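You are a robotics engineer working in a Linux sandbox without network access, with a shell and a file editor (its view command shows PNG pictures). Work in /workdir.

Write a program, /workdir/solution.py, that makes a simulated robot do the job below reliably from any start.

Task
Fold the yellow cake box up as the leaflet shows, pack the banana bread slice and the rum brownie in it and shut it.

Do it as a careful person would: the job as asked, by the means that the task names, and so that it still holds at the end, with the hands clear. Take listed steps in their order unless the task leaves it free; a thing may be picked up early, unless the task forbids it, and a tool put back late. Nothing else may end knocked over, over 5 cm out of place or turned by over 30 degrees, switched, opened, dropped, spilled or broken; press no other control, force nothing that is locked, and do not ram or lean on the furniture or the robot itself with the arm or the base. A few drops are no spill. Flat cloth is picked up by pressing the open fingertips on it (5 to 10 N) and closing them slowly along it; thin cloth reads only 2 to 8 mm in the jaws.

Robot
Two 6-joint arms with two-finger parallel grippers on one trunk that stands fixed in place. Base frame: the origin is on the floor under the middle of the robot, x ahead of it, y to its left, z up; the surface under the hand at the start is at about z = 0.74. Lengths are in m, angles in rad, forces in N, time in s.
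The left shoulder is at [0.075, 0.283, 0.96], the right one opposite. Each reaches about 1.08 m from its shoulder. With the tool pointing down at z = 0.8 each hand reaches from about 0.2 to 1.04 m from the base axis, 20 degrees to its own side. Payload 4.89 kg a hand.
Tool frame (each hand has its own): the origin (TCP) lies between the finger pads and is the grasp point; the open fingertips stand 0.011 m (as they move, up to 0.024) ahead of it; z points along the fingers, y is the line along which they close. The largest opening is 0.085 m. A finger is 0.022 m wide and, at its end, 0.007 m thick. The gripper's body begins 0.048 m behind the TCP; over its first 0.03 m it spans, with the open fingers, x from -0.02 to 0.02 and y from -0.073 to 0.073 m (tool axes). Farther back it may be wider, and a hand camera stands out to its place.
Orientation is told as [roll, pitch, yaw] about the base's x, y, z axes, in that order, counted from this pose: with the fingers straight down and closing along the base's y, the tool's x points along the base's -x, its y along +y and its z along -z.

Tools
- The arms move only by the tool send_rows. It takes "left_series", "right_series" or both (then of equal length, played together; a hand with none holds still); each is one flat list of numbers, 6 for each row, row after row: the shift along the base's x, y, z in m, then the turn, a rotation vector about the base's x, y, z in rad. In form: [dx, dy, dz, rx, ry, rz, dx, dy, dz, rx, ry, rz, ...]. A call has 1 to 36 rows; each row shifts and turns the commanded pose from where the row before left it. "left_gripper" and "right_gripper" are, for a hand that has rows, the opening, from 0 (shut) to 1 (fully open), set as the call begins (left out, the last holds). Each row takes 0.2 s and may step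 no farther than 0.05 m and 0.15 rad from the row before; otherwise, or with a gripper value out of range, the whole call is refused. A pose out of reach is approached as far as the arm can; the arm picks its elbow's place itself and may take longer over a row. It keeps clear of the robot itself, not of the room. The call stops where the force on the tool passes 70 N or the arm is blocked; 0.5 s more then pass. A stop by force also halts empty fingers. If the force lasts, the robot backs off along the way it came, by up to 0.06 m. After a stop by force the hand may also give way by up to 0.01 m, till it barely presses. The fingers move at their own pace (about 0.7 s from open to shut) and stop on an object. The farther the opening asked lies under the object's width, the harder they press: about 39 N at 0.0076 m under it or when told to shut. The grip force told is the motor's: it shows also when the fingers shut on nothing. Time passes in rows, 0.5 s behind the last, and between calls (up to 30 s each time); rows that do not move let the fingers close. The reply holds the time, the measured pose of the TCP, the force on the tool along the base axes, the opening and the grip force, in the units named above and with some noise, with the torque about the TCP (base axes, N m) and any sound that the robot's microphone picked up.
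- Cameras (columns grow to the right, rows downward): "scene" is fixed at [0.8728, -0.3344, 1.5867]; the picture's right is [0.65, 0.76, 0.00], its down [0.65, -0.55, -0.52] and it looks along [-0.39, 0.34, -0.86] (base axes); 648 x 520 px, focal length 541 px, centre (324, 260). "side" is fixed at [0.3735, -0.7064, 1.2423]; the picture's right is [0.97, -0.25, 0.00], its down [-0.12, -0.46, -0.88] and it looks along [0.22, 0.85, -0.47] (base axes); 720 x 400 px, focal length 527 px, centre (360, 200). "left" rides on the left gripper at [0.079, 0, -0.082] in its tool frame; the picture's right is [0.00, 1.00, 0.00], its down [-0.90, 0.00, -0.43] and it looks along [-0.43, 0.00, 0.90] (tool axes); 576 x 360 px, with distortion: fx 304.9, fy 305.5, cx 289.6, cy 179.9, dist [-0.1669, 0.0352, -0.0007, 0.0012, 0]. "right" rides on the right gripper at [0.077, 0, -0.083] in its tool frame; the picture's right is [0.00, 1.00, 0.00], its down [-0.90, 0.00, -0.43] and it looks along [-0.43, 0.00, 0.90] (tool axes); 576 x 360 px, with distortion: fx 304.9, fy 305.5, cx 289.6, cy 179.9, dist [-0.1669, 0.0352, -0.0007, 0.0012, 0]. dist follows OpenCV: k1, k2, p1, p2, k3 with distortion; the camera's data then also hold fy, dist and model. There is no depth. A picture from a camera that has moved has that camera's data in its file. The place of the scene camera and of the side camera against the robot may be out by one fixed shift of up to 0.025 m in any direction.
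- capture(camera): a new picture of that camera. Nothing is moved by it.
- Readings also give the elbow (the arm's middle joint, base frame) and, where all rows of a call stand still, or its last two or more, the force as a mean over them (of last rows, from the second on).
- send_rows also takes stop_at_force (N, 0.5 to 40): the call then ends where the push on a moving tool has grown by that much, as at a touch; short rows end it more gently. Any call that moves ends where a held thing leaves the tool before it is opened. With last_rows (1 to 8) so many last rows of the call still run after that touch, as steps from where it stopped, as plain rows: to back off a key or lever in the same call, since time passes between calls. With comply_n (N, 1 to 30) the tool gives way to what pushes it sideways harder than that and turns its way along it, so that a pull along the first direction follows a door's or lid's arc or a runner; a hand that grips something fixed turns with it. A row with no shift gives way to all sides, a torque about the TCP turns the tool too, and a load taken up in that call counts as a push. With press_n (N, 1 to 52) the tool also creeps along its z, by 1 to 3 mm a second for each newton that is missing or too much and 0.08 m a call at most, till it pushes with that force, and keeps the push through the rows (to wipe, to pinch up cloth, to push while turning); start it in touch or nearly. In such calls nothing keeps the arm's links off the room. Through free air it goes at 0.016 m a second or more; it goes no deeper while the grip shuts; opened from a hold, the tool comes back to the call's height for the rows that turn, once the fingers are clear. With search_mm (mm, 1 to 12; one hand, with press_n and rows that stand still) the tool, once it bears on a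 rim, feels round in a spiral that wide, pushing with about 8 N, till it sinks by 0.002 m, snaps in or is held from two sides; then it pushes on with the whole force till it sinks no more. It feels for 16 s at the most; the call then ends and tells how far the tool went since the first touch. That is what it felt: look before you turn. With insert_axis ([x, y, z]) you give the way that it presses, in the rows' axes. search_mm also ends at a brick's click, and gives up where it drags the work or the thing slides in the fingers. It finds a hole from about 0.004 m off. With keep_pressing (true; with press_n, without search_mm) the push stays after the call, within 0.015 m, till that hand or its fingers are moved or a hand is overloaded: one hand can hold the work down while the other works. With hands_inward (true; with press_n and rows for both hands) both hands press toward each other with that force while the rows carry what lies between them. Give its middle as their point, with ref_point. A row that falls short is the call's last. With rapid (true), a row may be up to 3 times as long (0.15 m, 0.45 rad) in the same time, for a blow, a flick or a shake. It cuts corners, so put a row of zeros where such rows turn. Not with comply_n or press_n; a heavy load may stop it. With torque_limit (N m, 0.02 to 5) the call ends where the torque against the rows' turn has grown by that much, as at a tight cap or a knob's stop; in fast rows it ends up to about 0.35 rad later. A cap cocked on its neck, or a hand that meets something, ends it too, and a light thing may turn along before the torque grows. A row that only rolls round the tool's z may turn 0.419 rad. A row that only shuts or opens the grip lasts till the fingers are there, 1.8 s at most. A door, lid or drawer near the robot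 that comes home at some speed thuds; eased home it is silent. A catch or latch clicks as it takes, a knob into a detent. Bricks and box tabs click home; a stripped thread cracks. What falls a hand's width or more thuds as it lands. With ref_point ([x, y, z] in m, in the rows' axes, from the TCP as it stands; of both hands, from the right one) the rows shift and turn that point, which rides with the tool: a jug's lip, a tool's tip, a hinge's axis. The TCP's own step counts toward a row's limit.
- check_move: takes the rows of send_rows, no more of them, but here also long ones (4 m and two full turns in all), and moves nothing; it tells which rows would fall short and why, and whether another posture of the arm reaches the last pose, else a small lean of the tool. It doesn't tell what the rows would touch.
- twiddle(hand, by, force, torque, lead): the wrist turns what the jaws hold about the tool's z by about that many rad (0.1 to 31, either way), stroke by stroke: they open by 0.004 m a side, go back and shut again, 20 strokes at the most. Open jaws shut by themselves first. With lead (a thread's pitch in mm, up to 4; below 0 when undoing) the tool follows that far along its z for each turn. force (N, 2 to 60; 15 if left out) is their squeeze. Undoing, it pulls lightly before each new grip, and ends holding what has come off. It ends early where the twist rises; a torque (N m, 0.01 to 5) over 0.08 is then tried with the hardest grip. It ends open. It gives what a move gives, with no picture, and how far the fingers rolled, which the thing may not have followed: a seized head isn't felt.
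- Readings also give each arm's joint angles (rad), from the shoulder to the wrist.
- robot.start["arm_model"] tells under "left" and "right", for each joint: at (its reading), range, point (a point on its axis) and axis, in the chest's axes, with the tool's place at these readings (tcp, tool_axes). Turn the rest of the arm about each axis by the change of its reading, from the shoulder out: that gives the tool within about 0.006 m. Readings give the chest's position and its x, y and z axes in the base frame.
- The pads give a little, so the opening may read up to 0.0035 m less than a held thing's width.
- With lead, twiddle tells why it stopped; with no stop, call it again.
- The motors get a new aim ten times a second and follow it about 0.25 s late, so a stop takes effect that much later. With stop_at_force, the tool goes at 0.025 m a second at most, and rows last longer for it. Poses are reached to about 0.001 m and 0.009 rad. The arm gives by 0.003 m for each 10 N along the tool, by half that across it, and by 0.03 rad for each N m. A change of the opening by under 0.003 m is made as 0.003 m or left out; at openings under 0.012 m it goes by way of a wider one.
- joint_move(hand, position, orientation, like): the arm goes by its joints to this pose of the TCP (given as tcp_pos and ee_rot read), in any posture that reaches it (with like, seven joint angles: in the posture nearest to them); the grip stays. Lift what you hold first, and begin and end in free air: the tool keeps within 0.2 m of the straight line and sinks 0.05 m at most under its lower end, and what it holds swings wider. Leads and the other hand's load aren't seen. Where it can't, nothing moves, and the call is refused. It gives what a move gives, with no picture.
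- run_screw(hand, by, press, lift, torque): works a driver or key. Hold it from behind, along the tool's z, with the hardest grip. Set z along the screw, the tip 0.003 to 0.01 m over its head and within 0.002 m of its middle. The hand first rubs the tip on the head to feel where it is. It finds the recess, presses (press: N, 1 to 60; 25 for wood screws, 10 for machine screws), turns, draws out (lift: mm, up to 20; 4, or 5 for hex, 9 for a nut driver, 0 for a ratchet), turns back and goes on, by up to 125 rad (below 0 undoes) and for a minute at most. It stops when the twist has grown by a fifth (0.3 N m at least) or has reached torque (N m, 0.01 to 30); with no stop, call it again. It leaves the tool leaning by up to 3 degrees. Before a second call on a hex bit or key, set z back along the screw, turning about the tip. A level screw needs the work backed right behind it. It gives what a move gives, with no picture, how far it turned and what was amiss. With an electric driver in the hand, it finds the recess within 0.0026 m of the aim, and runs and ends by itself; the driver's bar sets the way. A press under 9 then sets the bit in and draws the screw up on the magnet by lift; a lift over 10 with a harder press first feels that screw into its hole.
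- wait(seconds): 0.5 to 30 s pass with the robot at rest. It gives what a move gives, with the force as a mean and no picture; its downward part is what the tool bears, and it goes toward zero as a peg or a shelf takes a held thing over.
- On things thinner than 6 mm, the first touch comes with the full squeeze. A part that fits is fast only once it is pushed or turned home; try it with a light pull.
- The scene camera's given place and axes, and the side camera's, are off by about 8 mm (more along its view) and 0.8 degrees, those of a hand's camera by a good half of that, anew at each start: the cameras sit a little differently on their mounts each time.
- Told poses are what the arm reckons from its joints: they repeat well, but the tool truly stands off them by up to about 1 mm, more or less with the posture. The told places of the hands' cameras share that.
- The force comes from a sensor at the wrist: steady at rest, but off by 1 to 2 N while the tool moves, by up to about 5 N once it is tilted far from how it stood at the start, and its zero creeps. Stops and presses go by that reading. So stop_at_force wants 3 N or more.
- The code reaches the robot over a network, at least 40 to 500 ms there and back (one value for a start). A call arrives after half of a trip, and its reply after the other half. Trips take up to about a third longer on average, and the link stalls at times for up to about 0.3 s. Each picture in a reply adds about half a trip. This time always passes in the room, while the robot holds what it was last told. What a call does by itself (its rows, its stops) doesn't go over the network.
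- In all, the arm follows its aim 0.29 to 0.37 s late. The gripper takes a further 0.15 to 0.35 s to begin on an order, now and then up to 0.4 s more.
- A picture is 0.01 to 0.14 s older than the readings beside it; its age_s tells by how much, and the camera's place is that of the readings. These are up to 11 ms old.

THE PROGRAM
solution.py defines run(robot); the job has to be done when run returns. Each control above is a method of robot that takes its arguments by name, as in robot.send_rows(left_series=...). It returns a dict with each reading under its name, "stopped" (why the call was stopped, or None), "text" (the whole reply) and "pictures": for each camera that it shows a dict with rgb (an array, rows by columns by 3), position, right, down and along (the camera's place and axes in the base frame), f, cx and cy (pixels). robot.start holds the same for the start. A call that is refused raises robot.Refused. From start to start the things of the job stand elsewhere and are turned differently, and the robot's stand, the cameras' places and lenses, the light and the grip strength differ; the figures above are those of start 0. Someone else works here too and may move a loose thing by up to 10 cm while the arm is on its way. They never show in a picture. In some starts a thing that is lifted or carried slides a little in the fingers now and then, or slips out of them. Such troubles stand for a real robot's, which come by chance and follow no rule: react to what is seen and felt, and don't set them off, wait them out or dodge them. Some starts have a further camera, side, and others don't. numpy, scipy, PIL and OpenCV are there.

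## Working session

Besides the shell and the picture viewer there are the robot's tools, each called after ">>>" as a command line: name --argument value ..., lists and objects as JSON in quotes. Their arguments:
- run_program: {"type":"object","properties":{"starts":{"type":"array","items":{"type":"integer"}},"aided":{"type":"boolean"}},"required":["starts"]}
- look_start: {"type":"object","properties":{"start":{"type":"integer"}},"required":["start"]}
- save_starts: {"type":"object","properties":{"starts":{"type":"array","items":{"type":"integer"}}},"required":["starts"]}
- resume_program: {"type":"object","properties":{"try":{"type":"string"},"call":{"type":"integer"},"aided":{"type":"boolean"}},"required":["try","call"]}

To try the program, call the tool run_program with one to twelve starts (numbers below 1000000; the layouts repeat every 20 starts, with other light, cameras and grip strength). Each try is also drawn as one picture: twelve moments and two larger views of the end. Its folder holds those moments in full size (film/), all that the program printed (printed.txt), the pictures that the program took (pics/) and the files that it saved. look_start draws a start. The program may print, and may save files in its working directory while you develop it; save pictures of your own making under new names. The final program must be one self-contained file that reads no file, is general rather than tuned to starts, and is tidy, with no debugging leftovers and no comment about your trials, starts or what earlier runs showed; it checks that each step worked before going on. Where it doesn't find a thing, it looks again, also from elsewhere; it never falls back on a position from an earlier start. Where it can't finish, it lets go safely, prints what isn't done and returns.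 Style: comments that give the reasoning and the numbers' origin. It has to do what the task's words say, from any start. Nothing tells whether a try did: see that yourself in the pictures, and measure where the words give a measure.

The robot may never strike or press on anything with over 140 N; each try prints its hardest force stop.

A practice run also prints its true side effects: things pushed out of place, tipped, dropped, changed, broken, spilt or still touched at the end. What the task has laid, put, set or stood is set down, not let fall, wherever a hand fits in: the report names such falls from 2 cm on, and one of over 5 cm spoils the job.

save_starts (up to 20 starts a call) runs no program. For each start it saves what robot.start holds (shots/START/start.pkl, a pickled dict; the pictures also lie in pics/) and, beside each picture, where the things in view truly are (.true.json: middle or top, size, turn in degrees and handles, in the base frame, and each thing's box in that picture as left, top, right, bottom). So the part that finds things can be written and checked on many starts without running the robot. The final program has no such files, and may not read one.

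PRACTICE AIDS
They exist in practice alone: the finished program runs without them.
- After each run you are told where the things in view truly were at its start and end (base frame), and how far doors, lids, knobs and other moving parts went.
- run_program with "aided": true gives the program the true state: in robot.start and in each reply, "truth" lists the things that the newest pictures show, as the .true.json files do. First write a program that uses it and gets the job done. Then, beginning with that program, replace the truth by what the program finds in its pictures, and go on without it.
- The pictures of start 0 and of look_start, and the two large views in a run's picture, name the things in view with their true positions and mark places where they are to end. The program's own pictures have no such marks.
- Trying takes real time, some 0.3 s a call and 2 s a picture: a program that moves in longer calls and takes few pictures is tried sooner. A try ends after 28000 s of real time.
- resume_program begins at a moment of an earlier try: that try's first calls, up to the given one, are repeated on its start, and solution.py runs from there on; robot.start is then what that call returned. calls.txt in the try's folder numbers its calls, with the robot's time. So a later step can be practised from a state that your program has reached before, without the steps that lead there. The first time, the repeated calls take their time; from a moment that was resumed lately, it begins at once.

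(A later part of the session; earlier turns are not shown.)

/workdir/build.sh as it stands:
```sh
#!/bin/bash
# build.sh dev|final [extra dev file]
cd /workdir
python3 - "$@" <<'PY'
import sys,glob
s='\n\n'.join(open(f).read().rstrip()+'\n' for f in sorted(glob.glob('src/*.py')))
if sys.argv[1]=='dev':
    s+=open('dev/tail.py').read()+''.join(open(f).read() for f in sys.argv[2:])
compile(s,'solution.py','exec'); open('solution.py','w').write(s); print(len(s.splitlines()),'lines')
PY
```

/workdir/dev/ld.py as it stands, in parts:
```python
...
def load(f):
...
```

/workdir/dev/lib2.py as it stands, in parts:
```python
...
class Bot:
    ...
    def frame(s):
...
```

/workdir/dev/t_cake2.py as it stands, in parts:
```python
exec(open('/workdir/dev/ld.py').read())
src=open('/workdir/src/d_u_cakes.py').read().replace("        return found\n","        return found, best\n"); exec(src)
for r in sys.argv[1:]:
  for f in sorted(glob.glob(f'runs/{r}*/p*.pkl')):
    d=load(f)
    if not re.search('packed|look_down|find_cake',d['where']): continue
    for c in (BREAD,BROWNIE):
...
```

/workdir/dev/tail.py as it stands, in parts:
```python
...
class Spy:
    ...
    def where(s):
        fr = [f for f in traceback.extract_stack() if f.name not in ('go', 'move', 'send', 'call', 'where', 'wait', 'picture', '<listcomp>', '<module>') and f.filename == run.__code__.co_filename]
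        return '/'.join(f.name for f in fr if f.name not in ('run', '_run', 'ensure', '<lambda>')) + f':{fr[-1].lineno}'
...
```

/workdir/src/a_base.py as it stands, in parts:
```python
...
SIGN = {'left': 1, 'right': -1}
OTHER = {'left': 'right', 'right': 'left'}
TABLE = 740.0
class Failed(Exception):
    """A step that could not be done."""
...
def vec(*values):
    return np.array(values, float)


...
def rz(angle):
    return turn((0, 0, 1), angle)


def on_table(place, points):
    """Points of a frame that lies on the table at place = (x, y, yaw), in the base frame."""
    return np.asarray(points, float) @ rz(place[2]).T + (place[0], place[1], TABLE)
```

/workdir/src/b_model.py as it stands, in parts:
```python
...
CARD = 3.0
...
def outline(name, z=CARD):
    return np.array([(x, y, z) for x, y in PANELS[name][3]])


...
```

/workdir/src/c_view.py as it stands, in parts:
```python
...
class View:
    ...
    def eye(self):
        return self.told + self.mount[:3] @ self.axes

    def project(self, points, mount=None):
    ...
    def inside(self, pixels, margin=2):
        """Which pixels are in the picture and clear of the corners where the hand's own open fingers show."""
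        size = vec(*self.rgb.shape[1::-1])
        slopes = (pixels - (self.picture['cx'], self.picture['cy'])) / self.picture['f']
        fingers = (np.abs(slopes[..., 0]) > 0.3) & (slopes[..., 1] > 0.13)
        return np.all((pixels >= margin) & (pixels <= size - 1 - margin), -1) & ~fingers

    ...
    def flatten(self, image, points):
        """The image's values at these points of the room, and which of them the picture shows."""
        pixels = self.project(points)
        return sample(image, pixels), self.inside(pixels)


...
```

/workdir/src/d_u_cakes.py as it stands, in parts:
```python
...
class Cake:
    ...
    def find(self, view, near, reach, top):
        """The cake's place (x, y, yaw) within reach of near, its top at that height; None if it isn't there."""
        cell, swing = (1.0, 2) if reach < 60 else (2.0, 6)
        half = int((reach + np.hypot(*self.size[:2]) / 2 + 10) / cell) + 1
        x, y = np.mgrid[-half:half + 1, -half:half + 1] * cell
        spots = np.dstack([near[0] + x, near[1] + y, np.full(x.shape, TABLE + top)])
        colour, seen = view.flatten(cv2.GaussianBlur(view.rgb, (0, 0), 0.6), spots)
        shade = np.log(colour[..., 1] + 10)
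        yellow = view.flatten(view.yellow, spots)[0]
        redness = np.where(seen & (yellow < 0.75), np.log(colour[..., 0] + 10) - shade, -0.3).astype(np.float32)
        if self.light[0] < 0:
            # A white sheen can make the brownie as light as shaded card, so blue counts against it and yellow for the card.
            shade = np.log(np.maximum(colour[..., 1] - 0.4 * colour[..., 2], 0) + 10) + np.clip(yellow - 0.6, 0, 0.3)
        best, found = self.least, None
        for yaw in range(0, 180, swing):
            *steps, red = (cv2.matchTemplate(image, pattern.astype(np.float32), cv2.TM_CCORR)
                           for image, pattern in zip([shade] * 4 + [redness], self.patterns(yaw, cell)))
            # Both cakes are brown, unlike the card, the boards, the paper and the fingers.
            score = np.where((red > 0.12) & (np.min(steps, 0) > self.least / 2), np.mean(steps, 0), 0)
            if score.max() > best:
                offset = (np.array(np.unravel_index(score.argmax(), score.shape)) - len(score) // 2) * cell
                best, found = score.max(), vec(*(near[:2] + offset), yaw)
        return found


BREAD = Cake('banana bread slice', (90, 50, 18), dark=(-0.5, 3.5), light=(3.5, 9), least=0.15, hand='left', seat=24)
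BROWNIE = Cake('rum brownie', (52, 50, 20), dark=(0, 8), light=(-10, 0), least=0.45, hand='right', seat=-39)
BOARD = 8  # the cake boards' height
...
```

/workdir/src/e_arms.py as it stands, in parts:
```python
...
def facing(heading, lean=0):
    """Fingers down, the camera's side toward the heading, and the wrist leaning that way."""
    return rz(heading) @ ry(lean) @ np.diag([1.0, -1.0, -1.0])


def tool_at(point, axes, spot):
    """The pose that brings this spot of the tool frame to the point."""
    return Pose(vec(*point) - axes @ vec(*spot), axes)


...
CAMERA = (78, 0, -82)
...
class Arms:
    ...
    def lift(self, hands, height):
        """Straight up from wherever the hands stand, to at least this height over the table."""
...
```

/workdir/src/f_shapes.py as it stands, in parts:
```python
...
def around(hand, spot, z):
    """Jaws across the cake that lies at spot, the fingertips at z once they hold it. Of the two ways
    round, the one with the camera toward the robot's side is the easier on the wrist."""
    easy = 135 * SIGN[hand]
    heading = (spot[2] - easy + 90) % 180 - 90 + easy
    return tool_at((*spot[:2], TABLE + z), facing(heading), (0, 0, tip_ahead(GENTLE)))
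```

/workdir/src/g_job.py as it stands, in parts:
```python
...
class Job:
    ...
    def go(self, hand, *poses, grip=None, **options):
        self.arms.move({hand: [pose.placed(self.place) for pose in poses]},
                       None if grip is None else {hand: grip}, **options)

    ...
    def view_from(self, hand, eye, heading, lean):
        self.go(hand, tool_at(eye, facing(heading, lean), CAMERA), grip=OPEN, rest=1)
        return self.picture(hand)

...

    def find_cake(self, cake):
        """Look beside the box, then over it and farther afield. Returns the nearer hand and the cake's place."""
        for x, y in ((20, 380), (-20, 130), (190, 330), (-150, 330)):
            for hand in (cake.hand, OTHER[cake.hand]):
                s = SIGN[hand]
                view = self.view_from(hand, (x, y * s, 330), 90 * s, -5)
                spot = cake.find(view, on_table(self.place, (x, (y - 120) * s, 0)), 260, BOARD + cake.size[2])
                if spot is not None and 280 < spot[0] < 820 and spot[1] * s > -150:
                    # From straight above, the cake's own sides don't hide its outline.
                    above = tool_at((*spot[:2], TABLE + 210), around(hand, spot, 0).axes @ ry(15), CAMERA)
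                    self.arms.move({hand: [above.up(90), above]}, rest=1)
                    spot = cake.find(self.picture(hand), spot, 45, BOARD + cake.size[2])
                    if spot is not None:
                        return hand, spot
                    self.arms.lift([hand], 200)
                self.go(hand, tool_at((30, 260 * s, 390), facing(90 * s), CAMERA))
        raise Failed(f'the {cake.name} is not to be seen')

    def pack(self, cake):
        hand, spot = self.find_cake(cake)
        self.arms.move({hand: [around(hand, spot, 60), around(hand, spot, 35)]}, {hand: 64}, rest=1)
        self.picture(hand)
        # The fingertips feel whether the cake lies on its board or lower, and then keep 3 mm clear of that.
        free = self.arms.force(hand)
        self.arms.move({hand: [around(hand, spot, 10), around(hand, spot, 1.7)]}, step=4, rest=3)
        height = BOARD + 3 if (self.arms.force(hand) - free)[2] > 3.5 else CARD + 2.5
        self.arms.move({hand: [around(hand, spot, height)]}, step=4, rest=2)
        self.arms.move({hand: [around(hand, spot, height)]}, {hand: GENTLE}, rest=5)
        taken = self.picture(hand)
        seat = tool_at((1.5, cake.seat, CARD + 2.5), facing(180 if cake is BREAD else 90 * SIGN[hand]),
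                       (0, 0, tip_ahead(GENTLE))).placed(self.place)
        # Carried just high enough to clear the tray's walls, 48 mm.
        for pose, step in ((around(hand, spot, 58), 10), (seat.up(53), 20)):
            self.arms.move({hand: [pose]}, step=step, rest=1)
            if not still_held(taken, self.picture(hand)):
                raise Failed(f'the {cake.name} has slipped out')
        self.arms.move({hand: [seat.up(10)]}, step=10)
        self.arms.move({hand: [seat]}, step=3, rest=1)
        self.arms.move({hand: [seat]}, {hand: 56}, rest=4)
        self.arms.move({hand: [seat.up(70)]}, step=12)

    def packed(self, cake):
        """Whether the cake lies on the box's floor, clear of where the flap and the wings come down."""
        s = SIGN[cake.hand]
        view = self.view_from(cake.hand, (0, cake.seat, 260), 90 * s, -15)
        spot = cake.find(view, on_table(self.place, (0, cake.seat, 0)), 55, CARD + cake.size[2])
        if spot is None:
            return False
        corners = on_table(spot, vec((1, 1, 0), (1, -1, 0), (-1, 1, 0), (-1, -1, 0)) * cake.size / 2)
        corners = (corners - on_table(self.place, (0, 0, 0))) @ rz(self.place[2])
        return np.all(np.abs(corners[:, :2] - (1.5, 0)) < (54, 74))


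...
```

>>> run_program --starts '[0,1,2,3]' --aided true

```text
start 0: the program ran to its end; ended at 587 s after 246 calls; force stops 0; side effects: none; picture: runs/056_start0/film.png
truly, at the start (base frame, m): yellow cake box middle [0.49, 0.001, 0.741], turned -91.0 degrees; banana bread slice middle [0.57, 0.23, 0.757], turned 39.0 degrees; yellow cake box inside top [0.491, 0.001, 0.743], turned -91.0 degrees; rum brownie middle [0.587, -0.26, 0.758], turned -175.0 degrees; white cake board middle [0.587, -0.26, 0.744], turned -179.0 degrees; yellow cake box right side middle [0.488, -0.108, 0.741], turned to 0.0 degrees (shut 90.0, open 0.0); green cake board middle [0.57, 0.23, 0.744], turned 43.0 degrees; yellow cake box right back ear middle [0.582, -0.109, 0.741], turned to 0.0 degrees (shut 90.0, open 0.0); yellow cake box right front ear middle [0.392, -0.106, 0.741], turned to -0.0 degrees (shut 90.0, open 0.0); yellow cake box right lid wing middle [0.674, -0.1, 0.741], turned to 0.0 degrees (shut 90.0, open 0.0); green pop stick middle [0.798, 0.66, 0.8], turned -90.0 degrees; yellow cake box left lid wing middle [0.677, 0.098, 0.741], turned to 0.0 degrees (shut 90.0, open 0.0); yellow cake box left back ear middle [0.585, 0.109, 0.741], turned to 0.0 degrees (shut 90.0, open 0.0); yellow cake box back wall middle [0.584, 0.0, 0.741], turned to -0.0 degrees (shut 90.0, open 0.0); yellow cake box front wall middle [0.395, 0.002, 0.741], turned to -0.0 degrees (shut 90.0, open 0.0); yellow cake box wall top middle [0.369, 0.003, 0.741], turned to -0.0 degrees (shut 90.0, open 0.0)
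truly, at the end (base frame, m): yellow cake box middle [0.495, 0.001, 0.741], turned -91.0 degrees; banana bread slice middle [0.498, 0.028, 0.752], turned -1.0 degrees; yellow cake box inside top [0.497, 0.001, 0.743], turned -91.0 degrees; rum brownie middle [0.587, -0.26, 0.758], turned -175.0 degrees; yellow cake box lid flap middle [0.631, -0.001, 0.917], turned to 46.7 degrees (shut 90.0, open 0.0); yellow cake box right lid wing middle [0.602, -0.081, 0.846], turned to 97.3 degrees (shut 90.0, open 0.0); yellow cake box lid middle [0.619, -0.001, 0.838], turned to 24.8 degrees (shut 90.0, open 0.0); yellow cake box wall top middle [0.427, 0.002, 0.786], turned to 92.1 degrees (shut 90.0, open 0.0); yellow cake box left lid wing middle [0.605, 0.079, 0.846], turned to 96.2 degrees (shut 90.0, open 0.0); yellow cake box right side middle [0.494, -0.086, 0.764], turned to 89.6 degrees (shut 90.0, open 0.0); yellow cake box inner wall middle [0.431, 0.002, 0.764], turned to 87.0 degrees (shut 90.0, open 0.0); yellow cake box front wall middle [0.424, 0.002, 0.764], turned to 89.4 degrees (shut 90.0, open 0.0); yellow cake box right back ear middle [0.561, -0.061, 0.764], turned to 92.9 degrees (shut 90.0, open 0.0); yellow cake box right front ear middle [0.426, -0.056, 0.764], turned to 89.6 degrees (shut 90.0, open 0.0); yellow cake box back wall middle [0.583, -0.001, 0.758], turned to 46.9 degrees (shut 90.0, open 0.0); yellow cake box left back ear middle [0.562, 0.061, 0.764], turned to 95.5 degrees (shut 90.0, open 0.0)
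truly, parts that move: yellow cake box right side turns from 90 (shut) to 0 (open) degrees: 0 at the start, 0 to 140.2 on the way, 89.6 at the end; yellow cake box right back ear turns from 90 (shut) to 0 (open) degrees: 0 at the start, -12 to 156.2 on the way, 92.9 at the end; yellow cake box right front ear turns from 90 (shut) to 0 (open) degrees: -0 at the start, -12 to 151.1 on the way, 89.6 at the end; yellow cake box right lid wing turns from 90 (shut) to 0 (open) degrees: 0 at the start, 0 to 162.4 on the way, 97.3 at the end; yellow cake box left lid wing turns from 90 (shut) to 0 (open) degrees: 0 at the start, 0 to 160.8 on the way, 96.2 at the end; yellow cake box left back ear turns from 90 (shut) to 0 (open) degrees: 0 at the start, -6.3 to 160 on the way, 95.5 at the end; yellow cake box back wall turns from 90 (shut) to 0 (open) degrees: -0 at the start, -0.1 to 46.9 on the way, 46.9 at the end; yellow cake box front wall turns from 90 (shut) to 0 (open) degrees: -0 at the start, -0 to 90.9 on the way, 89.4 at the end
Not done: the left hand could not reach its place
246 calls BW=47 FW=89 IW=87 LBE=96 LF=46 LFE=90 LLW=96 LS=89 Ld=25 RBE=93 RFE=90 RLW=97 RS=89 WT=92

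start 1: the program ran to its end; ended at 753 s after 268 calls; force stops 0; side effects: none; picture: runs/056_start1/film.png
truly, at the start (base frame, m): yellow cake box middle [0.363, -0.058, 0.741], turned -79.0 degrees; banana bread slice middle [0.443, 0.198, 0.757], turned -133.0 degrees; yellow cake box inside top [0.364, -0.058, 0.743], turned -79.0 degrees; rum brownie middle [0.474, -0.294, 0.758], turned 84.0 degrees; yellow cake box left lid wing middle [0.528, 0.073, 0.741], turned to 0.0 degrees (shut 90.0, open 0.0); green cake board middle [0.443, 0.198, 0.744], turned -129.0 degrees; yellow cake box left back ear middle [0.435, 0.066, 0.741], turned to 0.0 degrees (shut 90.0, open 0.0); yellow cake box lid middle [0.543, -0.024, 0.741], turned to -0.0 degrees (shut 90.0, open 0.0); yellow cake box lid flap middle [0.626, -0.009, 0.741], turned to 0.0 degrees (shut 90.0, open 0.0); white cake board middle [0.474, -0.294, 0.744], turned 80.0 degrees; yellow cake box back wall middle [0.455, -0.041, 0.741], turned to -0.0 degrees (shut 90.0, open 0.0); bar towel middle [0.872, -0.448, 0.765], its own corners [[0.812, -0.456, 0.742], [0.845, -0.56, 0.749], [0.918, -0.466, 0.754], [0.798, -0.349, 0.741]], 18% lying open; yellow cake box right lid wing middle [0.564, -0.121, 0.741], turned to 0.0 degrees (shut 90.0, open 0.0); box leaflet middle [0.813, -0.05, 0.873], turned -89.0 degrees; yellow cake box left side middle [0.343, 0.049, 0.741], turned to 0.0 degrees (shut 90.0, open 0.0); yellow cake box right back ear middle [0.475, -0.148, 0.741], turned to 0.0 degrees (shut 90.0, open 0.0)
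truly, at the end (base frame, m): yellow cake box middle [0.395, -0.048, 0.741], turned -90.0 degrees; banana bread slice middle [0.396, -0.022, 0.752], turned 0.0 degrees; yellow cake box inside top [0.396, -0.048, 0.743], turned -90.0 degrees; rum brownie middle [0.474, -0.294, 0.758], turned 84.0 degrees; yellow cake box lid flap middle [0.528, -0.048, 0.917], turned to 47.1 degrees (shut 90.0, open 0.0); yellow cake box right lid wing middle [0.502, -0.128, 0.846], turned to 97.3 degrees (shut 90.0, open 0.0); yellow cake box lid middle [0.517, -0.048, 0.838], turned to 25.4 degrees (shut 90.0, open 0.0); yellow cake box wall top middle [0.326, -0.048, 0.787], turned to 88.5 degrees (shut 90.0, open 0.0); yellow cake box left lid wing middle [0.501, 0.033, 0.846], turned to 95.5 degrees (shut 90.0, open 0.0); yellow cake box right side middle [0.395, -0.135, 0.764], turned to 89.2 degrees (shut 90.0, open 0.0); yellow cake box inner wall middle [0.33, -0.048, 0.765], turned to 90.6 degrees (shut 90.0, open 0.0); yellow cake box front wall middle [0.323, -0.048, 0.764], turned to 89.3 degrees (shut 90.0, open 0.0); yellow cake box right back ear middle [0.462, -0.109, 0.764], turned to 92.9 degrees (shut 90.0, open 0.0); yellow cake box right front ear middle [0.326, -0.106, 0.764], turned to 89.6 degrees (shut 90.0, open 0.0); yellow cake box back wall middle [0.482, -0.048, 0.758], turned to 47.2 degrees (shut 90.0, open 0.0); yellow cake box left back ear middle [0.46, 0.014, 0.764], turned to 95.9 degrees (shut 90.0, open 0.0)
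truly, parts that move: yellow cake box left lid wing turns from 90 (shut) to 0 (open) degrees: 0 at the start, 0 to 159.5 on the way, 95.5 at the end; yellow cake box left back ear turns from 90 (shut) to 0 (open) degrees: 0 at the start, -6.3 to 160.8 on the way, 95.9 at the end; yellow cake box lid turns from 90 (shut) to 0 (open) degrees: -0 at the start, -0 to 49.1 on the way, 25.4 at the end; yellow cake box lid flap turns from 90 (shut) to 0 (open) degrees: 0 at the start, 0 to 92.8 on the way, 47.1 at the end; yellow cake box back wall turns from 90 (shut) to 0 (open) degrees: -0 at the start, -0.1 to 90.7 on the way, 47.2 at the end; yellow cake box right lid wing turns from 90 (shut) to 0 (open) degrees: 0 at the start, 0 to 162.4 on the way, 97.3 at the end; yellow cake box left side turns from 90 (shut) to 0 (open) degrees: 0 at the start, 0 to 137.4 on the way, 89.2 at the end; yellow cake box right back ear turns from 90 (shut) to 0 (open) degrees: 0 at the start, -14.6 to 156.1 on the way, 92.9 at the end
Not done: the left hand could not reach its place
268 calls BW=47 FW=89 IW=91 LBE=96 LF=47 LFE=90 LLW=96 LS=88 Ld=26 RBE=93 RFE=90 RLW=97 RS=88 WT=89

start 2: the program ran to its end; ended at 646 s after 270 calls; force stops 0; side effects: none; picture: runs/056_start2/film.png
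truly, at the start (base frame, m): yellow cake box middle [0.42, -0.032, 0.741], turned -73.0 degrees; banana bread slice middle [0.386, 0.297, 0.757], turned -115.0 degrees; yellow cake box inside top [0.422, -0.031, 0.743], turned -73.0 degrees; rum brownie middle [0.485, -0.294, 0.758], turned 64.0 degrees; box leaflet middle [0.872, 0.12, 0.873], turned -91.0 degrees; yellow cake box left lid wing middle [0.569, 0.117, 0.741], turned to 0.0 degrees (shut 90.0, open 0.0); yellow cake box lid flap middle [0.676, 0.046, 0.741], turned to 0.0 degrees (shut 90.0, open 0.0); yellow cake box lid middle [0.595, 0.021, 0.741], turned to 0.0 degrees (shut 90.0, open 0.0); yellow cake box left back ear middle [0.478, 0.1, 0.741], turned to 0.0 degrees (shut 90.0, open 0.0); bar towel middle [0.872, -0.398, 0.765], its own corners [[0.812, -0.406, 0.742], [0.845, -0.51, 0.749], [0.918, -0.416, 0.754], [0.798, -0.299, 0.741]], 18% lying open; white cake board middle [0.485, -0.294, 0.744], turned 60.0 degrees; yellow cake box back wall middle [0.51, -0.004, 0.741], turned to -0.0 degrees (shut 90.0, open 0.0); green cake board middle [0.386, 0.297, 0.744], turned -111.0 degrees; yellow cake box right lid wing middle [0.627, -0.072, 0.741], turned to 0.0 degrees (shut 90.0, open 0.0); yellow cake box right back ear middle [0.541, -0.109, 0.741], turned to 0.0 degrees (shut 90.0, open 0.0); yellow cake box left side middle [0.388, 0.073, 0.741], turned to 0.0 degrees (shut 90.0, open 0.0)
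truly, at the end (base frame, m): yellow cake box middle [0.423, -0.032, 0.741], turned -74.0 degrees; banana bread slice middle [0.417, -0.009, 0.752], turned 16.0 degrees; yellow cake box inside top [0.425, -0.032, 0.743], turned -74.0 degrees; rum brownie middle [0.485, -0.294, 0.758], turned 64.0 degrees; yellow cake box lid flap middle [0.568, 0.008, 0.912], turned to 44.3 degrees (shut 90.0, open 0.0); yellow cake box right lid wing middle [0.557, -0.078, 0.843], turned to 97.6 degrees (shut 90.0, open 0.0); yellow cake box wall top middle [0.357, -0.051, 0.787], turned to 89.8 degrees (shut 90.0, open 0.0); yellow cake box lid middle [0.549, 0.003, 0.834], turned to 23.6 degrees (shut 90.0, open 0.0); yellow cake box right side middle [0.447, -0.116, 0.764], turned to 89.3 degrees (shut 90.0, open 0.0); yellow cake box left lid wing middle [0.514, 0.076, 0.843], turned to 97.9 degrees (shut 90.0, open 0.0); yellow cake box inner wall middle [0.361, -0.05, 0.764], turned to 89.3 degrees (shut 90.0, open 0.0); yellow cake box right back ear middle [0.504, -0.074, 0.764], turned to 93.2 degrees (shut 90.0, open 0.0); yellow cake box front wall middle [0.354, -0.052, 0.764], turned to 89.3 degrees (shut 90.0, open 0.0); yellow cake box right front ear middle [0.373, -0.107, 0.764], turned to 89.6 degrees (shut 90.0, open 0.0); yellow cake box back wall middle [0.508, -0.009, 0.757], turned to 43.3 degrees (shut 90.0, open 0.0); yellow cake box left back ear middle [0.471, 0.045, 0.764], turned to 93.6 degrees (shut 90.0, open 0.0)
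truly, parts that move: yellow cake box left lid wing turns from 90 (shut) to 0 (open) degrees: 0 at the start, 0 to 164.2 on the way, 97.9 at the end; yellow cake box lid flap turns from 90 (shut) to 0 (open) degrees: 0 at the start, 0 to 88.1 on the way, 44.3 at the end; yellow cake box lid turns from 90 (shut) to 0 (open) degrees: 0 at the start, 0 to 48.2 on the way, 23.6 at the end; yellow cake box left back ear turns from 90 (shut) to 0 (open) degrees: 0 at the start, -11.4 to 157 on the way, 93.6 at the end; yellow cake box back wall turns from 90 (shut) to 0 (open) degrees: -0 at the start, -0.1 to 46 on the way, 43.3 at the end; yellow cake box right lid wing turns from 90 (shut) to 0 (open) degrees: 0 at the start, 0 to 162.9 on the way, 97.6 at the end; yellow cake box right back ear turns from 90 (shut) to 0 (open) degrees: 0 at the start, -11.5 to 156.6 on the way, 93.2 at the end; yellow cake box left side turns from 90 (shut) to 0 (open) degrees: 0 at the start, 0 to 139.9 on the way, 89.3 at the end
pack the banana bread slice: not yet done
Not done: the left hand could not reach its place
270 calls BW=43 FW=90 IW=90 LBE=94 LF=44 LFE=90 LLW=98 LS=89 Ld=24 RBE=94 RFE=90 RLW=98 RS=89 WT=90

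start 3: the program ran to its end; ended at 607 s after 251 calls; force stops 0; side effects: none; picture: runs/056_start3/film.png
truly, at the start (base frame, m): yellow cake box middle [0.436, -0.039, 0.741], turned -86.0 degrees; banana bread slice middle [0.49, 0.304, 0.757], turned -25.0 degrees; yellow cake box inside top [0.438, -0.038, 0.743], turned -86.0 degrees; rum brownie middle [0.518, -0.256, 0.758], turned -127.0 degrees; yellow cake box right back ear middle [0.537, -0.141, 0.741], turned to 0.0 degrees (shut 90.0, open 0.0); white cake board middle [0.518, -0.256, 0.744], turned -131.0 degrees; yellow cake box right side middle [0.443, -0.148, 0.741], turned to 0.0 degrees (shut 90.0, open 0.0); yellow cake box right lid wing middle [0.629, -0.125, 0.741], turned to 0.0 degrees (shut 90.0, open 0.0); yellow cake box back wall middle [0.531, -0.033, 0.741], turned to -0.0 degrees (shut 90.0, open 0.0); green cake board middle [0.49, 0.304, 0.744], turned -21.0 degrees; yellow cake box lid middle [0.619, -0.027, 0.741], turned to 0.0 degrees (shut 90.0, open 0.0); yellow cake box left back ear middle [0.523, 0.076, 0.741], turned to 0.0 degrees (shut 90.0, open 0.0); yellow cake box right front ear middle [0.347, -0.154, 0.741], turned to -0.0 degrees (shut 90.0, open 0.0); yellow cake box left lid wing middle [0.616, 0.072, 0.741], turned to 0.0 degrees (shut 90.0, open 0.0); yellow cake box left side middle [0.429, 0.07, 0.741], turned to 0.0 degrees (shut 90.0, open 0.0); yellow cake box front wall middle [0.342, -0.045, 0.741], turned to -0.0 degrees (shut 90.0, open 0.0)
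truly, at the end (base frame, m): yellow cake box middle [0.444, -0.04, 0.741], turned -87.0 degrees; banana bread slice middle [0.446, -0.016, 0.752], turned 3.0 degrees; yellow cake box inside top [0.446, -0.04, 0.743], turned -87.0 degrees; rum brownie middle [0.518, -0.256, 0.758], turned -127.0 degrees; yellow cake box lid flap middle [0.587, -0.032, 0.915], turned to 43.3 degrees (shut 90.0, open 0.0); yellow cake box right lid wing middle [0.56, -0.113, 0.845], turned to 97.1 degrees (shut 90.0, open 0.0); yellow cake box lid middle [0.57, -0.033, 0.837], turned to 22.8 degrees (shut 90.0, open 0.0); yellow cake box wall top middle [0.376, -0.044, 0.786], turned to 92.2 degrees (shut 90.0, open 0.0); yellow cake box left lid wing middle [0.551, 0.046, 0.845], turned to 97.6 degrees (shut 90.0, open 0.0); yellow cake box right side middle [0.45, -0.127, 0.764], turned to 89.7 degrees (shut 90.0, open 0.0); yellow cake box right back ear middle [0.514, -0.097, 0.764], turned to 94.2 degrees (shut 90.0, open 0.0); yellow cake box inner wall middle [0.38, -0.044, 0.764], turned to 86.8 degrees (shut 90.0, open 0.0); yellow cake box front wall middle [0.373, -0.044, 0.764], turned to 89.4 degrees (shut 90.0, open 0.0); yellow cake box right front ear middle [0.38, -0.102, 0.764], turned to 89.6 degrees (shut 90.0, open 0.0); yellow cake box back wall middle [0.532, -0.035, 0.758], turned to 46.5 degrees (shut 90.0, open 0.0); yellow cake box left back ear middle [0.508, 0.025, 0.764], turned to 92.1 degrees (shut 90.0, open 0.0)
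truly, parts that move: yellow cake box right back ear turns from 90 (shut) to 0 (open) degrees: 0 at the start, -7 to 158 on the way, 94.2 at the end; yellow cake box right side turns from 90 (shut) to 0 (open) degrees: 0 at the start, 0 to 137.8 on the way, 89.7 at the end; yellow cake box right lid wing turns from 90 (shut) to 0 (open) degrees: 0 at the start, 0 to 162.6 on the way, 97.1 at the end; yellow cake box back wall turns from 90 (shut) to 0 (open) degrees: -0 at the start, -0.1 to 64.4 on the way, 46.5 at the end; yellow cake box lid turns from 90 (shut) to 0 (open) degrees: 0 at the start, 0 to 51.3 on the way, 22.8 at the end; yellow cake box left back ear turns from 90 (shut) to 0 (open) degrees: 0 at the start, -11.3 to 154.6 on the way, 92.1 at the end; yellow cake box right front ear turns from 90 (shut) to 0 (open) degrees: -0 at the start, -7 to 157.6 on the way, 89.6 at the end; yellow cake box left lid wing turns from 90 (shut) to 0 (open) degrees: 0 at the start, 0 to 163.9 on the way, 97.6 at the end
Not done: the left hand could not reach its place
251 calls BW=46 FW=89 IW=86 LBE=92 LF=43 LFE=90 LLW=98 LS=89 Ld=23 RBE=94 RFE=90 RLW=97 RS=89 WT=92
```

```bash
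cd /workdir; for s in 0 1; do tail -5 runs/056_start$s/log.txt | cut -c1-150; done; grep -E "pack|MEAS" runs/056_start2/log.txt | sed -n '14,60p' | cut -c1-130 | grep -vE "view_from.*CAP" | head -40; grep -c slide runs/056*/log.txt
```

```text
[242] locate/stand_back:741 l(30 182 297.3) F(-0 -0 0) w85/0 r(30 -182 296.7) F(-0 0 -0) w85/0 | box=[-0. -2. -0.],0,0
[243] locate:753 CAP left place=[495.3   3.4  -1. ] | box=[-0. -2. -0.],0,0
[244] locate:753 CAP right place=[495.3   3.4  -1. ] | box=[-0. -2. -0.],0,0
[245] packed/view_from:734 l(1 -20 155.6) F(-1 0 -0) w85/0 | box=[-0. -3. -0.],-0,0
[246] lift:572 l(1 -20 170.2) F(-0 -0 -0) w85/0 r(30 -182 311.8) F(1 1 -0) w85/0 | box=[-0. -3. -0.],-0,0
[264] locate/stand_back:741 l(29 183 296.6) F(-1 -1 0) w85/0 r(29 -182 297.1) F(-0 0 0) w85/0 | box=[ 1. -2. -0.],-0,0
[265] locate:753 CAP left place=[394.3 -46.    0. ] | box=[ 1. -2. -0.],-0,0
[266] locate:753 CAP right place=[394.3 -46.    0. ] | box=[ 1. -2. -0.],-0,0
[267] packed/view_from:734 l(1 -21 155.5) F(-0 -1 1) w85/0 | box=[ 1. -2. -0.],-0,0
[268] lift:572 l(1 -20 170.3) F(-0 -1 0) w85/0 r(30 -182 312.7) F(-0 -0 0) w85/0 | box=[ 1. -2. -0.],-0,0
[225] pack/find_cake:1047 l(20 288 101.1) F(-1 -1 2) w85/0 | BW=46
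[226] pack/find_cake:1048 CAP left place=[424.5 -31.4  15.6] | 
[227] pack:1057 l(54 327 38.3) F(-0 -1 1) w64/0 | 
[228] pack:1058 CAP left place=[424.5 -31.4  15.6] | 
[229] pack:1061 l(54 327 7.8) F(-1 -0 8) w65/1 | 
[230] pack:1063 l(53 328 14.7) F(-0 -0 0) w64/0 | 
[231] pack:1064 l(54 327 11.2) F(-0 -0 1) w47/1 | 
[232] pack:1065 CAP left place=[424.5 -31.4  15.6] | 
[233] pack:1070 l(53 329 57.8) F(-1 -0 -1) w47/1 | 
[234] pack:1071 CAP left place=[424.5 -31.4  15.6] | 
[235] pack:1070 l(2 23 58.3) F(0 -0 0) w47/1 | 
[236] pack:1071 CAP left place=[424.5 -31.4  15.6] | 
[237] pack:1073 l(2 24 14.6) F(-0 -0 0) w47/1 | 
[238] pack:1074 l(1 24 5.8) F(-1 0 1) w47/1 | 
[239] pack:1075 l(1 23 7.8) F(-1 0 1) w57/0 | 
[240] pack:1076 l(2 24 77.5) F(-0 -1 0) w57/0 | 
[245] packed/view_from:734 l(1 -21 155.0) F(-0 -1 1) w85/0 | box=[-2. -0. -0.],0,0
[247] pack/find_cake/view_from:734 l(20 311 230.5) F(-1 -2 0) w85/0 | box=[-2. -0. -0.],0,0
[249] pack/find_cake:1047 l(55 33 100.2) F(-0 -0 2) w85/0 | BW=43 Ld=24 box=[-2. -0. -0.],0,0
[250] pack/find_cake:1048 CAP left place=[424.5 -31.3  15.6] | box=[-2. -0. -0.],0,0
[251] pack:1057 l(5 24 39.0) F(-0 -1 1) w64/0 | box=[-2. -0. -0.],0,0
[252] pack:1058 CAP left place=[424.5 -31.3  15.6] | box=[-2. -0. -0.],0,0
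[253] pack:1061 l(5 24 5.1) F(-0 -1 1) w64/0 | box=[-2. -0. -0.],0,0
[254] pack:1063 l(5 24 9.3) F(-1 -0 0) w64/0 | box=[-2. -0. -0.],0,0
[255] pack:1064 l(5 25 5.9) F(-0 -0 1) w47/1 | box=[-2. -0. -0.],0,0
[256] pack:1065 CAP left place=[424.5 -31.3  15.6] | box=[-2. -0. -0.],0,0
[257] pack:1070 l(6 24 58.0) F(-1 -0 -1) w47/0 | box=[-2. -0. -0.],0,0
[258] pack:1071 CAP left place=[424.5 -31.3  15.6] | box=[-2. -0. -0.],0,0
[259] pack:1070 l(1 24 58.6) F(-0 -0 -0) w47/1 | box=[-2. -0. -0.],0,0
[260] pack:1071 CAP left place=[424.5 -31.3  15.6] | box=[-2. -0. -0.],0,0
[261] pack:1073 l(2 24 14.7) F(-1 -1 0) w47/1 | box=[-2. -0. -0.],0,0
[262] pack:1074 l(2 24 6.1) F(-0 -0 0) w47/2 | box=[-2. -0. -0.],0,0
[263] pack:1075 l(2 24 8.0) F(-0 -1 1) w57/0 | box=[-2. -0. -0.],0,0
[264] pack:1076 l(2 24 77.5) F(-0 -0 0) w57/0 | box=[-2. -0. -0.],0,0
[269] packed/view_from:734 l(2 -19 154.8) F(-1 -1 2) w85/0 | box=[-2. -0. -0.],0,0
runs/056_start0/log.txt:0
runs/056_start1/log.txt:9
runs/056_start2/log.txt:0
runs/056_start3/log.txt:0
```

```bash
cd /workdir; python3 - <<'E'
exec(open('/workdir/dev/ld.py').read())
d=load('runs/056_start2/p246.pkl'); print(d['where']); c=BREAD
s=c.find(d['view'],on_table(d['place'],(0,24,0)),55,21); print(s,d['place'],d['true'],[t for t in d['truth'] if t['name']==c.name][0]['centre'])
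c.least=.05; print(c.find(d['view'],on_table(d['place'],(0,24,0)),55,21))
cv2.imwrite('v.png',d['pic']['rgb'][:,:,::-1])
px=d['view'].project(on_table(d['place'],(0,24,21)))
u,v=px.astype(int); print(d['pic']['rgb'][v,u], d['view'].yellow[v-10:v+10,u-10:u+10].mean())
E
grep -h MEAS runs/056*/log.txt | tr -d "{}'" | sed 's/MEASURE //' | tr '\n' ';'
```

```text
packed/view_from:735
[362.1  44.9 118. ] [424.5 -31.3  15.6] [423.3 -32.5  15.9] [0.421, -0.008, 0.752]
[362.1  44.9 118. ]
[74 48  8] 0.8189136
right side: 89;left side: 85;left front ear: 97;left back ear: 97;right front ear: 97;right back ear: 93;front: 45;back: 5;flap: 53;right wing: 101;left wing: 101;back: 45;right side: 89;left side: 85;left front ear: 97;left back ear: 97;right front ear: 97;right back ear: 93;front: 45;back: 5;flap: 49;right wing: 101;left wing: 101;back: 49;right side: 85;left side: 85;left front ear: 97;left back ear: 93;right front ear: 97;right back ear: 93;front: 45;back: 9;flap: 53;right wing: 101;left wing: 101;back: 45;right side: 85;left side: 85;left front ear: 97;left back ear: 93;right front ear: 97;right back ear: 93;front: 45;back: 5;flap: 49;right wing: 101;left wing: 101;back: 45;
```

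View /workdir/v.png

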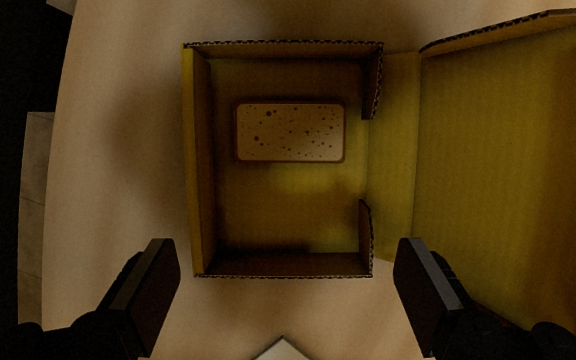

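```bash
cd /workdir; cat > dev/t_cake3.py <<'E'
exec(open('/workdir/dev/ld.py').read())
src=open('/workdir/src/d_u_cakes.py').read().replace("        return found\n","        return found, best\n").replace("best, found = self.least, None","best, found = 0.01, None")
for a,b in zip(sys.argv[2::2],sys.argv[3::2]): src=src.replace(a,b)
exec(src)
R={}
for f in sorted(sum((glob.glob(f'runs/{r}*/p*.pkl') for r in sys.argv[1].split(',')),[])):
    d=pickle.load(open(f,'rb'))
    if not re.search('packed|look_down|find_cake',d['where']): continue
    d=load(f); far='find_cake/view' in d['where']; v=d['view']
    for c in (BREAD,BROWNIE):
        t=[t for t in d['truth'] if t['name']==c.name]; p=vec(*t[0]['centre'])*1000 if t else vec(9e3,0,9e3)
        near=v.eye()-(0,120*SIGN[d['hand']]*far,0); reach=260 if far else 50
        s,b=c.find(v,near,reach,p[2]-740+c.size[2]/2 if t else 27)
        there=np.abs(p-near)[:2].max()<reach-5 and v.inside(v.project(p[None]),45)[0]
        hit=s is not None and np.linalg.norm(s[:2]-p[:2])<12
        R.setdefault((c.name[:3],'far' if far else 'close','hit' if hit else 'MISS' if there else 'false'),[]).append(round(float(b),2))
for k in sorted(R): print(k,sorted(R[k]) if len(R[k])<9 else (sorted(R[k])[:4],'..',sorted(R[k])[-4:]))
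E
python3 dev/t_cake3.py 053,054,056 > a.txt & python3 dev/t_cake3.py 053,054,056 "seen & (yellow < 0.75)" "seen" > b.txt; wait; cat a.txt; echo; cat b.txt
```

```text
('ban', 'close', 'MISS') [0.17]
('ban', 'close', 'false') ([0.01, 0.01, 0.01, 0.01], '..', [0.28, 0.28, 0.29, 0.31])
('ban', 'close', 'hit') ([0.48, 0.53, 0.57, 0.62], '..', [0.67, 0.69, 0.69, 0.71])
('ban', 'far', 'false') ([0.01, 0.01, 0.01, 0.01], '..', [0.17, 0.2, 0.2, 0.22])
('ban', 'far', 'hit') ([0.42, 0.47, 0.47, 0.49], '..', [0.54, 0.56, 0.57, 0.57])
('rum', 'close', 'false') ([0.01, 0.01, 0.01, 0.01], '..', [0.49, 0.49, 0.49, 0.52])
('rum', 'close', 'hit') [0.61, 0.71, 0.71, 0.72, 0.72, 0.72, 0.72, 1.01]
('rum', 'far', 'false') ([0.01, 0.01, 0.01, 0.01], '..', [0.01, 0.01, 0.26, 0.43])
('rum', 'far', 'hit') [0.62, 0.64, 0.64, 0.77, 0.78, 0.78, 0.78]

('ban', 'close', 'false') ([0.1, 0.13, 0.15, 0.21], '..', [0.28, 0.28, 0.31, 0.39])
('ban', 'close', 'hit') ([0.48, 0.53, 0.57, 0.62], '..', [0.69, 0.69, 0.71, 0.72])
('ban', 'far', 'false') ([0.3, 0.51, 0.51, 0.53], '..', [0.57, 0.58, 0.67, 0.67])
('ban', 'far', 'hit') ([0.42, 0.47, 0.47, 0.49], '..', [0.54, 0.56, 0.57, 0.57])
('rum', 'close', 'false') ([0.01, 0.01, 0.01, 0.01], '..', [0.49, 0.49, 0.49, 0.52])
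('rum', 'close', 'hit') [0.61, 0.71, 0.71, 0.72, 0.72, 0.72, 0.72, 1.01]
('rum', 'far', 'false') ([0.01, 0.01, 0.01, 0.01], '..', [0.01, 0.01, 0.26, 0.43])
('rum', 'far', 'hit') [0.62, 0.64, 0.64, 0.77, 0.78, 0.78, 0.78]
```

```bash
cd /workdir; cat > dev/t_cake4.py <<'E'
exec(open('/workdir/dev/ld.py').read())
src=open('/workdir/src/d_u_cakes.py').read().replace("        return found\n","        return found, best\n").replace("best, found = self.least, None","best, found = 0.01, None").replace("seen & (yellow < 0.75)","seen")
exec(src)
def feats(c,v,s,top):
    x,y=np.mgrid[-c.size[0]/2+6:c.size[0]/2-5.9,-c.size[1]/2+6:c.size[1]/2-5.9]
    P=on_table(s,np.dstack([x,y,x*0+top])); col=v.flatten(v.rgb,P)[0]; g=cv2.GaussianBlur(np.log(col[...,:2].mean(2)+25),(0,0),1.1)
    a,b,m=(cv2.Sobel(g,-1,i,j,ksize=3)/4 for i,j in((2,0),(0,2),(1,1)))
    l=((a+b)*(1 if c is BREAD else -1)/2-np.sqrt(((a-b)/2)**2+m*m))[2:-2,2:-2]
    ye=v.flatten(v.yellow,P)[0]; mc=np.median(col,(0,1))
    return np.percentile(l,99)*1000, np.median(ye)*100, np.log((mc[0]+10)/(mc[1]+10))*100, np.std(cv2.GaussianBlur(g,(0,0),3))*100
R={}
for f in sorted(sum((glob.glob(f'runs/{r}*/p*.pkl') for r in sys.argv[1].split(',')),[])):
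    d=pickle.load(open(f,'rb'))
    if not re.search('packed|look_down|find_cake',d['where']): continue
    d=load(f); far='find_cake/view' in d['where']; v=d['view']
    for c in (BREAD,BROWNIE):
        t=[t for t in d['truth'] if t['name']==c.name]; p=vec(*t[0]['centre'])*1000 if t else vec(9e3,0,9e3)
        near=v.eye()-(0,120*SIGN[d['hand']]*far,0); reach=260 if far else 50; top=p[2]-740+c.size[2]/2 if t else 27
        s,b=c.find(v,near,reach,top)
        if s is None or b<c.least: continue
        R.setdefault((c.name[:3],'far' if far else 'close','hit' if np.linalg.norm(s[:2]-p[:2])<12 else 'false'),[]).append((b*100,*feats(c,v,s,top)))
print('score speck yellow red std')
for k in sorted(R): print(k,len(R[k]),np.min(R[k],0),np.max(R[k],0))
E
python3 dev/t_cake4.py 053,054,056
```

```text
score speck yellow red std
('ban', 'close', 'false') 9 [21.1  4.3 26.7 15.9 16.7] [38.8 31.  82.5 28.  64. ]
('ban', 'close', 'hit') 10 [48.4 35.6 37.9 18.8  1.9] [72.4 58.8 80.9 40.7 19.7]
('ban', 'far', 'false') 10 [29.9  5.  51.9 18.8  8.7] [67.2 13.8 78.6 23.7 24.1]
('ban', 'far', 'hit') 9 [41.6 14.6 37.9 17.   1.4] [57.3 50.5 50.9 28.2 14.1]
('rum', 'close', 'false') 4 [49.2 12.9 45.3 57.4 18. ] [51.6 22.1 66.8 63.9 21.3]
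('rum', 'close', 'hit') 8 [61.2 52.3 17.3 23.   5.6] [101.3  75.4  53.1  60.7  12.8]
('rum', 'far', 'hit') 7 [62.3 30.4 19.6 26.2  2.7] [78.4 54.9 37.  39.4  8.9]
```

```bash
cd /workdir; python3 - <<'E'
s=open('src/d_u_cakes.py').read()
s=s.replace("""        cell, swing = (1.0, 2) if reach < 60 else (2.0, 6)
""","""        close = reach < 60
        cell, swing = (1.0, 2) if close else (2.0, 6)
""")
s=s.replace("""        redness = np.where(seen & (yellow < 0.75), np.log""","""        redness = np.where(seen & (close | (yellow < 0.75)), np.log""")
s=s.replace("""        return found

""","""        return found if found is None or not close or self.speckled(view, found, top) else None

    def speckled(self, view, spot, top):
        \"\"\"The box's walls can look like a cake's outline, but not like its dark seeds or light nuts.
        Those curve the shade in all directions, by 0.035 per square mm or more; card stays under 0.02.\"\"\"
        x, y = np.mgrid[6 - self.size[0] / 2:self.size[0] / 2 - 5, 6 - self.size[1] / 2:self.size[1] / 2 - 5]
        colour = view.flatten(view.rgb, on_table(spot, np.dstack([x, y, np.full(x.shape, top)])))[0]
        shade = cv2.GaussianBlur(np.log(colour[..., :2].mean(2) + 25), (0, 0), 1.1)
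        xx, yy, xy = (cv2.Sobel(shade, -1, i, j)[2:-2, 2:-2] / 4 for i, j in ((2, 0), (0, 2), (1, 1)))
        return np.percentile(np.sign(self.light[0]) * (xx + yy) / 2 - np.hypot((xx - yy) / 2, xy), 99) > 0.02

""")
s=s.replace("least=0.15,","least=0.22,")
open('src/d_u_cakes.py','w').write(s)
s=open('src/g_job.py').read()
a=s.index("    def find_cake("); b=s.index("    def pack(")
s=s[:a]+'''    def look_down_on(self, hand, cake, point, ground):
        """Measure a cake near this point of the box frame. From straight above, its own sides don't
        hide its outline."""
        self.go(OTHER[hand], tool_at((30, -400 * SIGN[hand], 390), facing(-90 * SIGN[hand]), CAMERA))
        self.go(hand, tool_at((*point[:2], 330), facing(90 * SIGN[hand], -15), CAMERA))
        view = self.view_from(hand, (*point[:2], 230), 90 * SIGN[hand], -15)
        return cake.find(view, on_table(self.place, point), 55, ground + cake.size[2])

    def find_cake(self, cake):
        """Look beside the box, then over it and farther afield. Returns the nearer hand and the cake's place."""
        for x, y in ((20, 380), (-20, 160), (190, 330), (-100, 400)):
            for hand in (cake.hand, OTHER[cake.hand]):
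                s = SIGN[hand]
                view = self.view_from(hand, (x, y * s, 330), 90 * s, -5)
                spot = cake.find(view, on_table(self.place, (x, (y - 120) * s, 0)), 260, BOARD + cake.size[2])
                if spot is not None and 250 < spot[0] < 820 and spot[1] * s > -150:
                    spot = self.look_down_on(hand, cake, in_frame(self.place, (*spot[:2], TABLE)), BOARD)
                    if spot is not None:
                        return hand, spot
                    self.arms.lift([hand], 220)
                self.go(hand, tool_at((30, 400 * s, 390), facing(90 * s), CAMERA))
        raise Failed(f'the {cake.name} is not to be seen')

'''+s[b:]
a=s.index("        s = SIGN[cake.hand]\n"); b=s.index("        return np.all(np.abs(corners")
s=s[:a]+'''        spot = self.look_down_on(cake.hand, cake, (0, cake.seat, 0), CARD)
        if spot is None:
            return False
        corners = in_frame(self.place, on_table(spot, vec((1, 1, 0), (1, -1, 0), (-1, 1, 0), (-1, -1, 0)) * cake.size / 2))
'''+s[b:]
s=s.replace("[around(hand, spot, 60), around(hand, spot, 35)]","[around(hand, spot, 120), around(hand, spot, 35)]")
open('src/g_job.py','w').write(s)
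s=open('src/a_base.py').read()
s+='''

def in_frame(place, points):
    """The reverse of on_table."""
    return (np.asarray(points, float) - (place[0], place[1], TABLE)) @ rz(place[2])
'''
open('src/a_base.py','w').write(s)
E
./build.sh dev
```

```text
1194 lines
```

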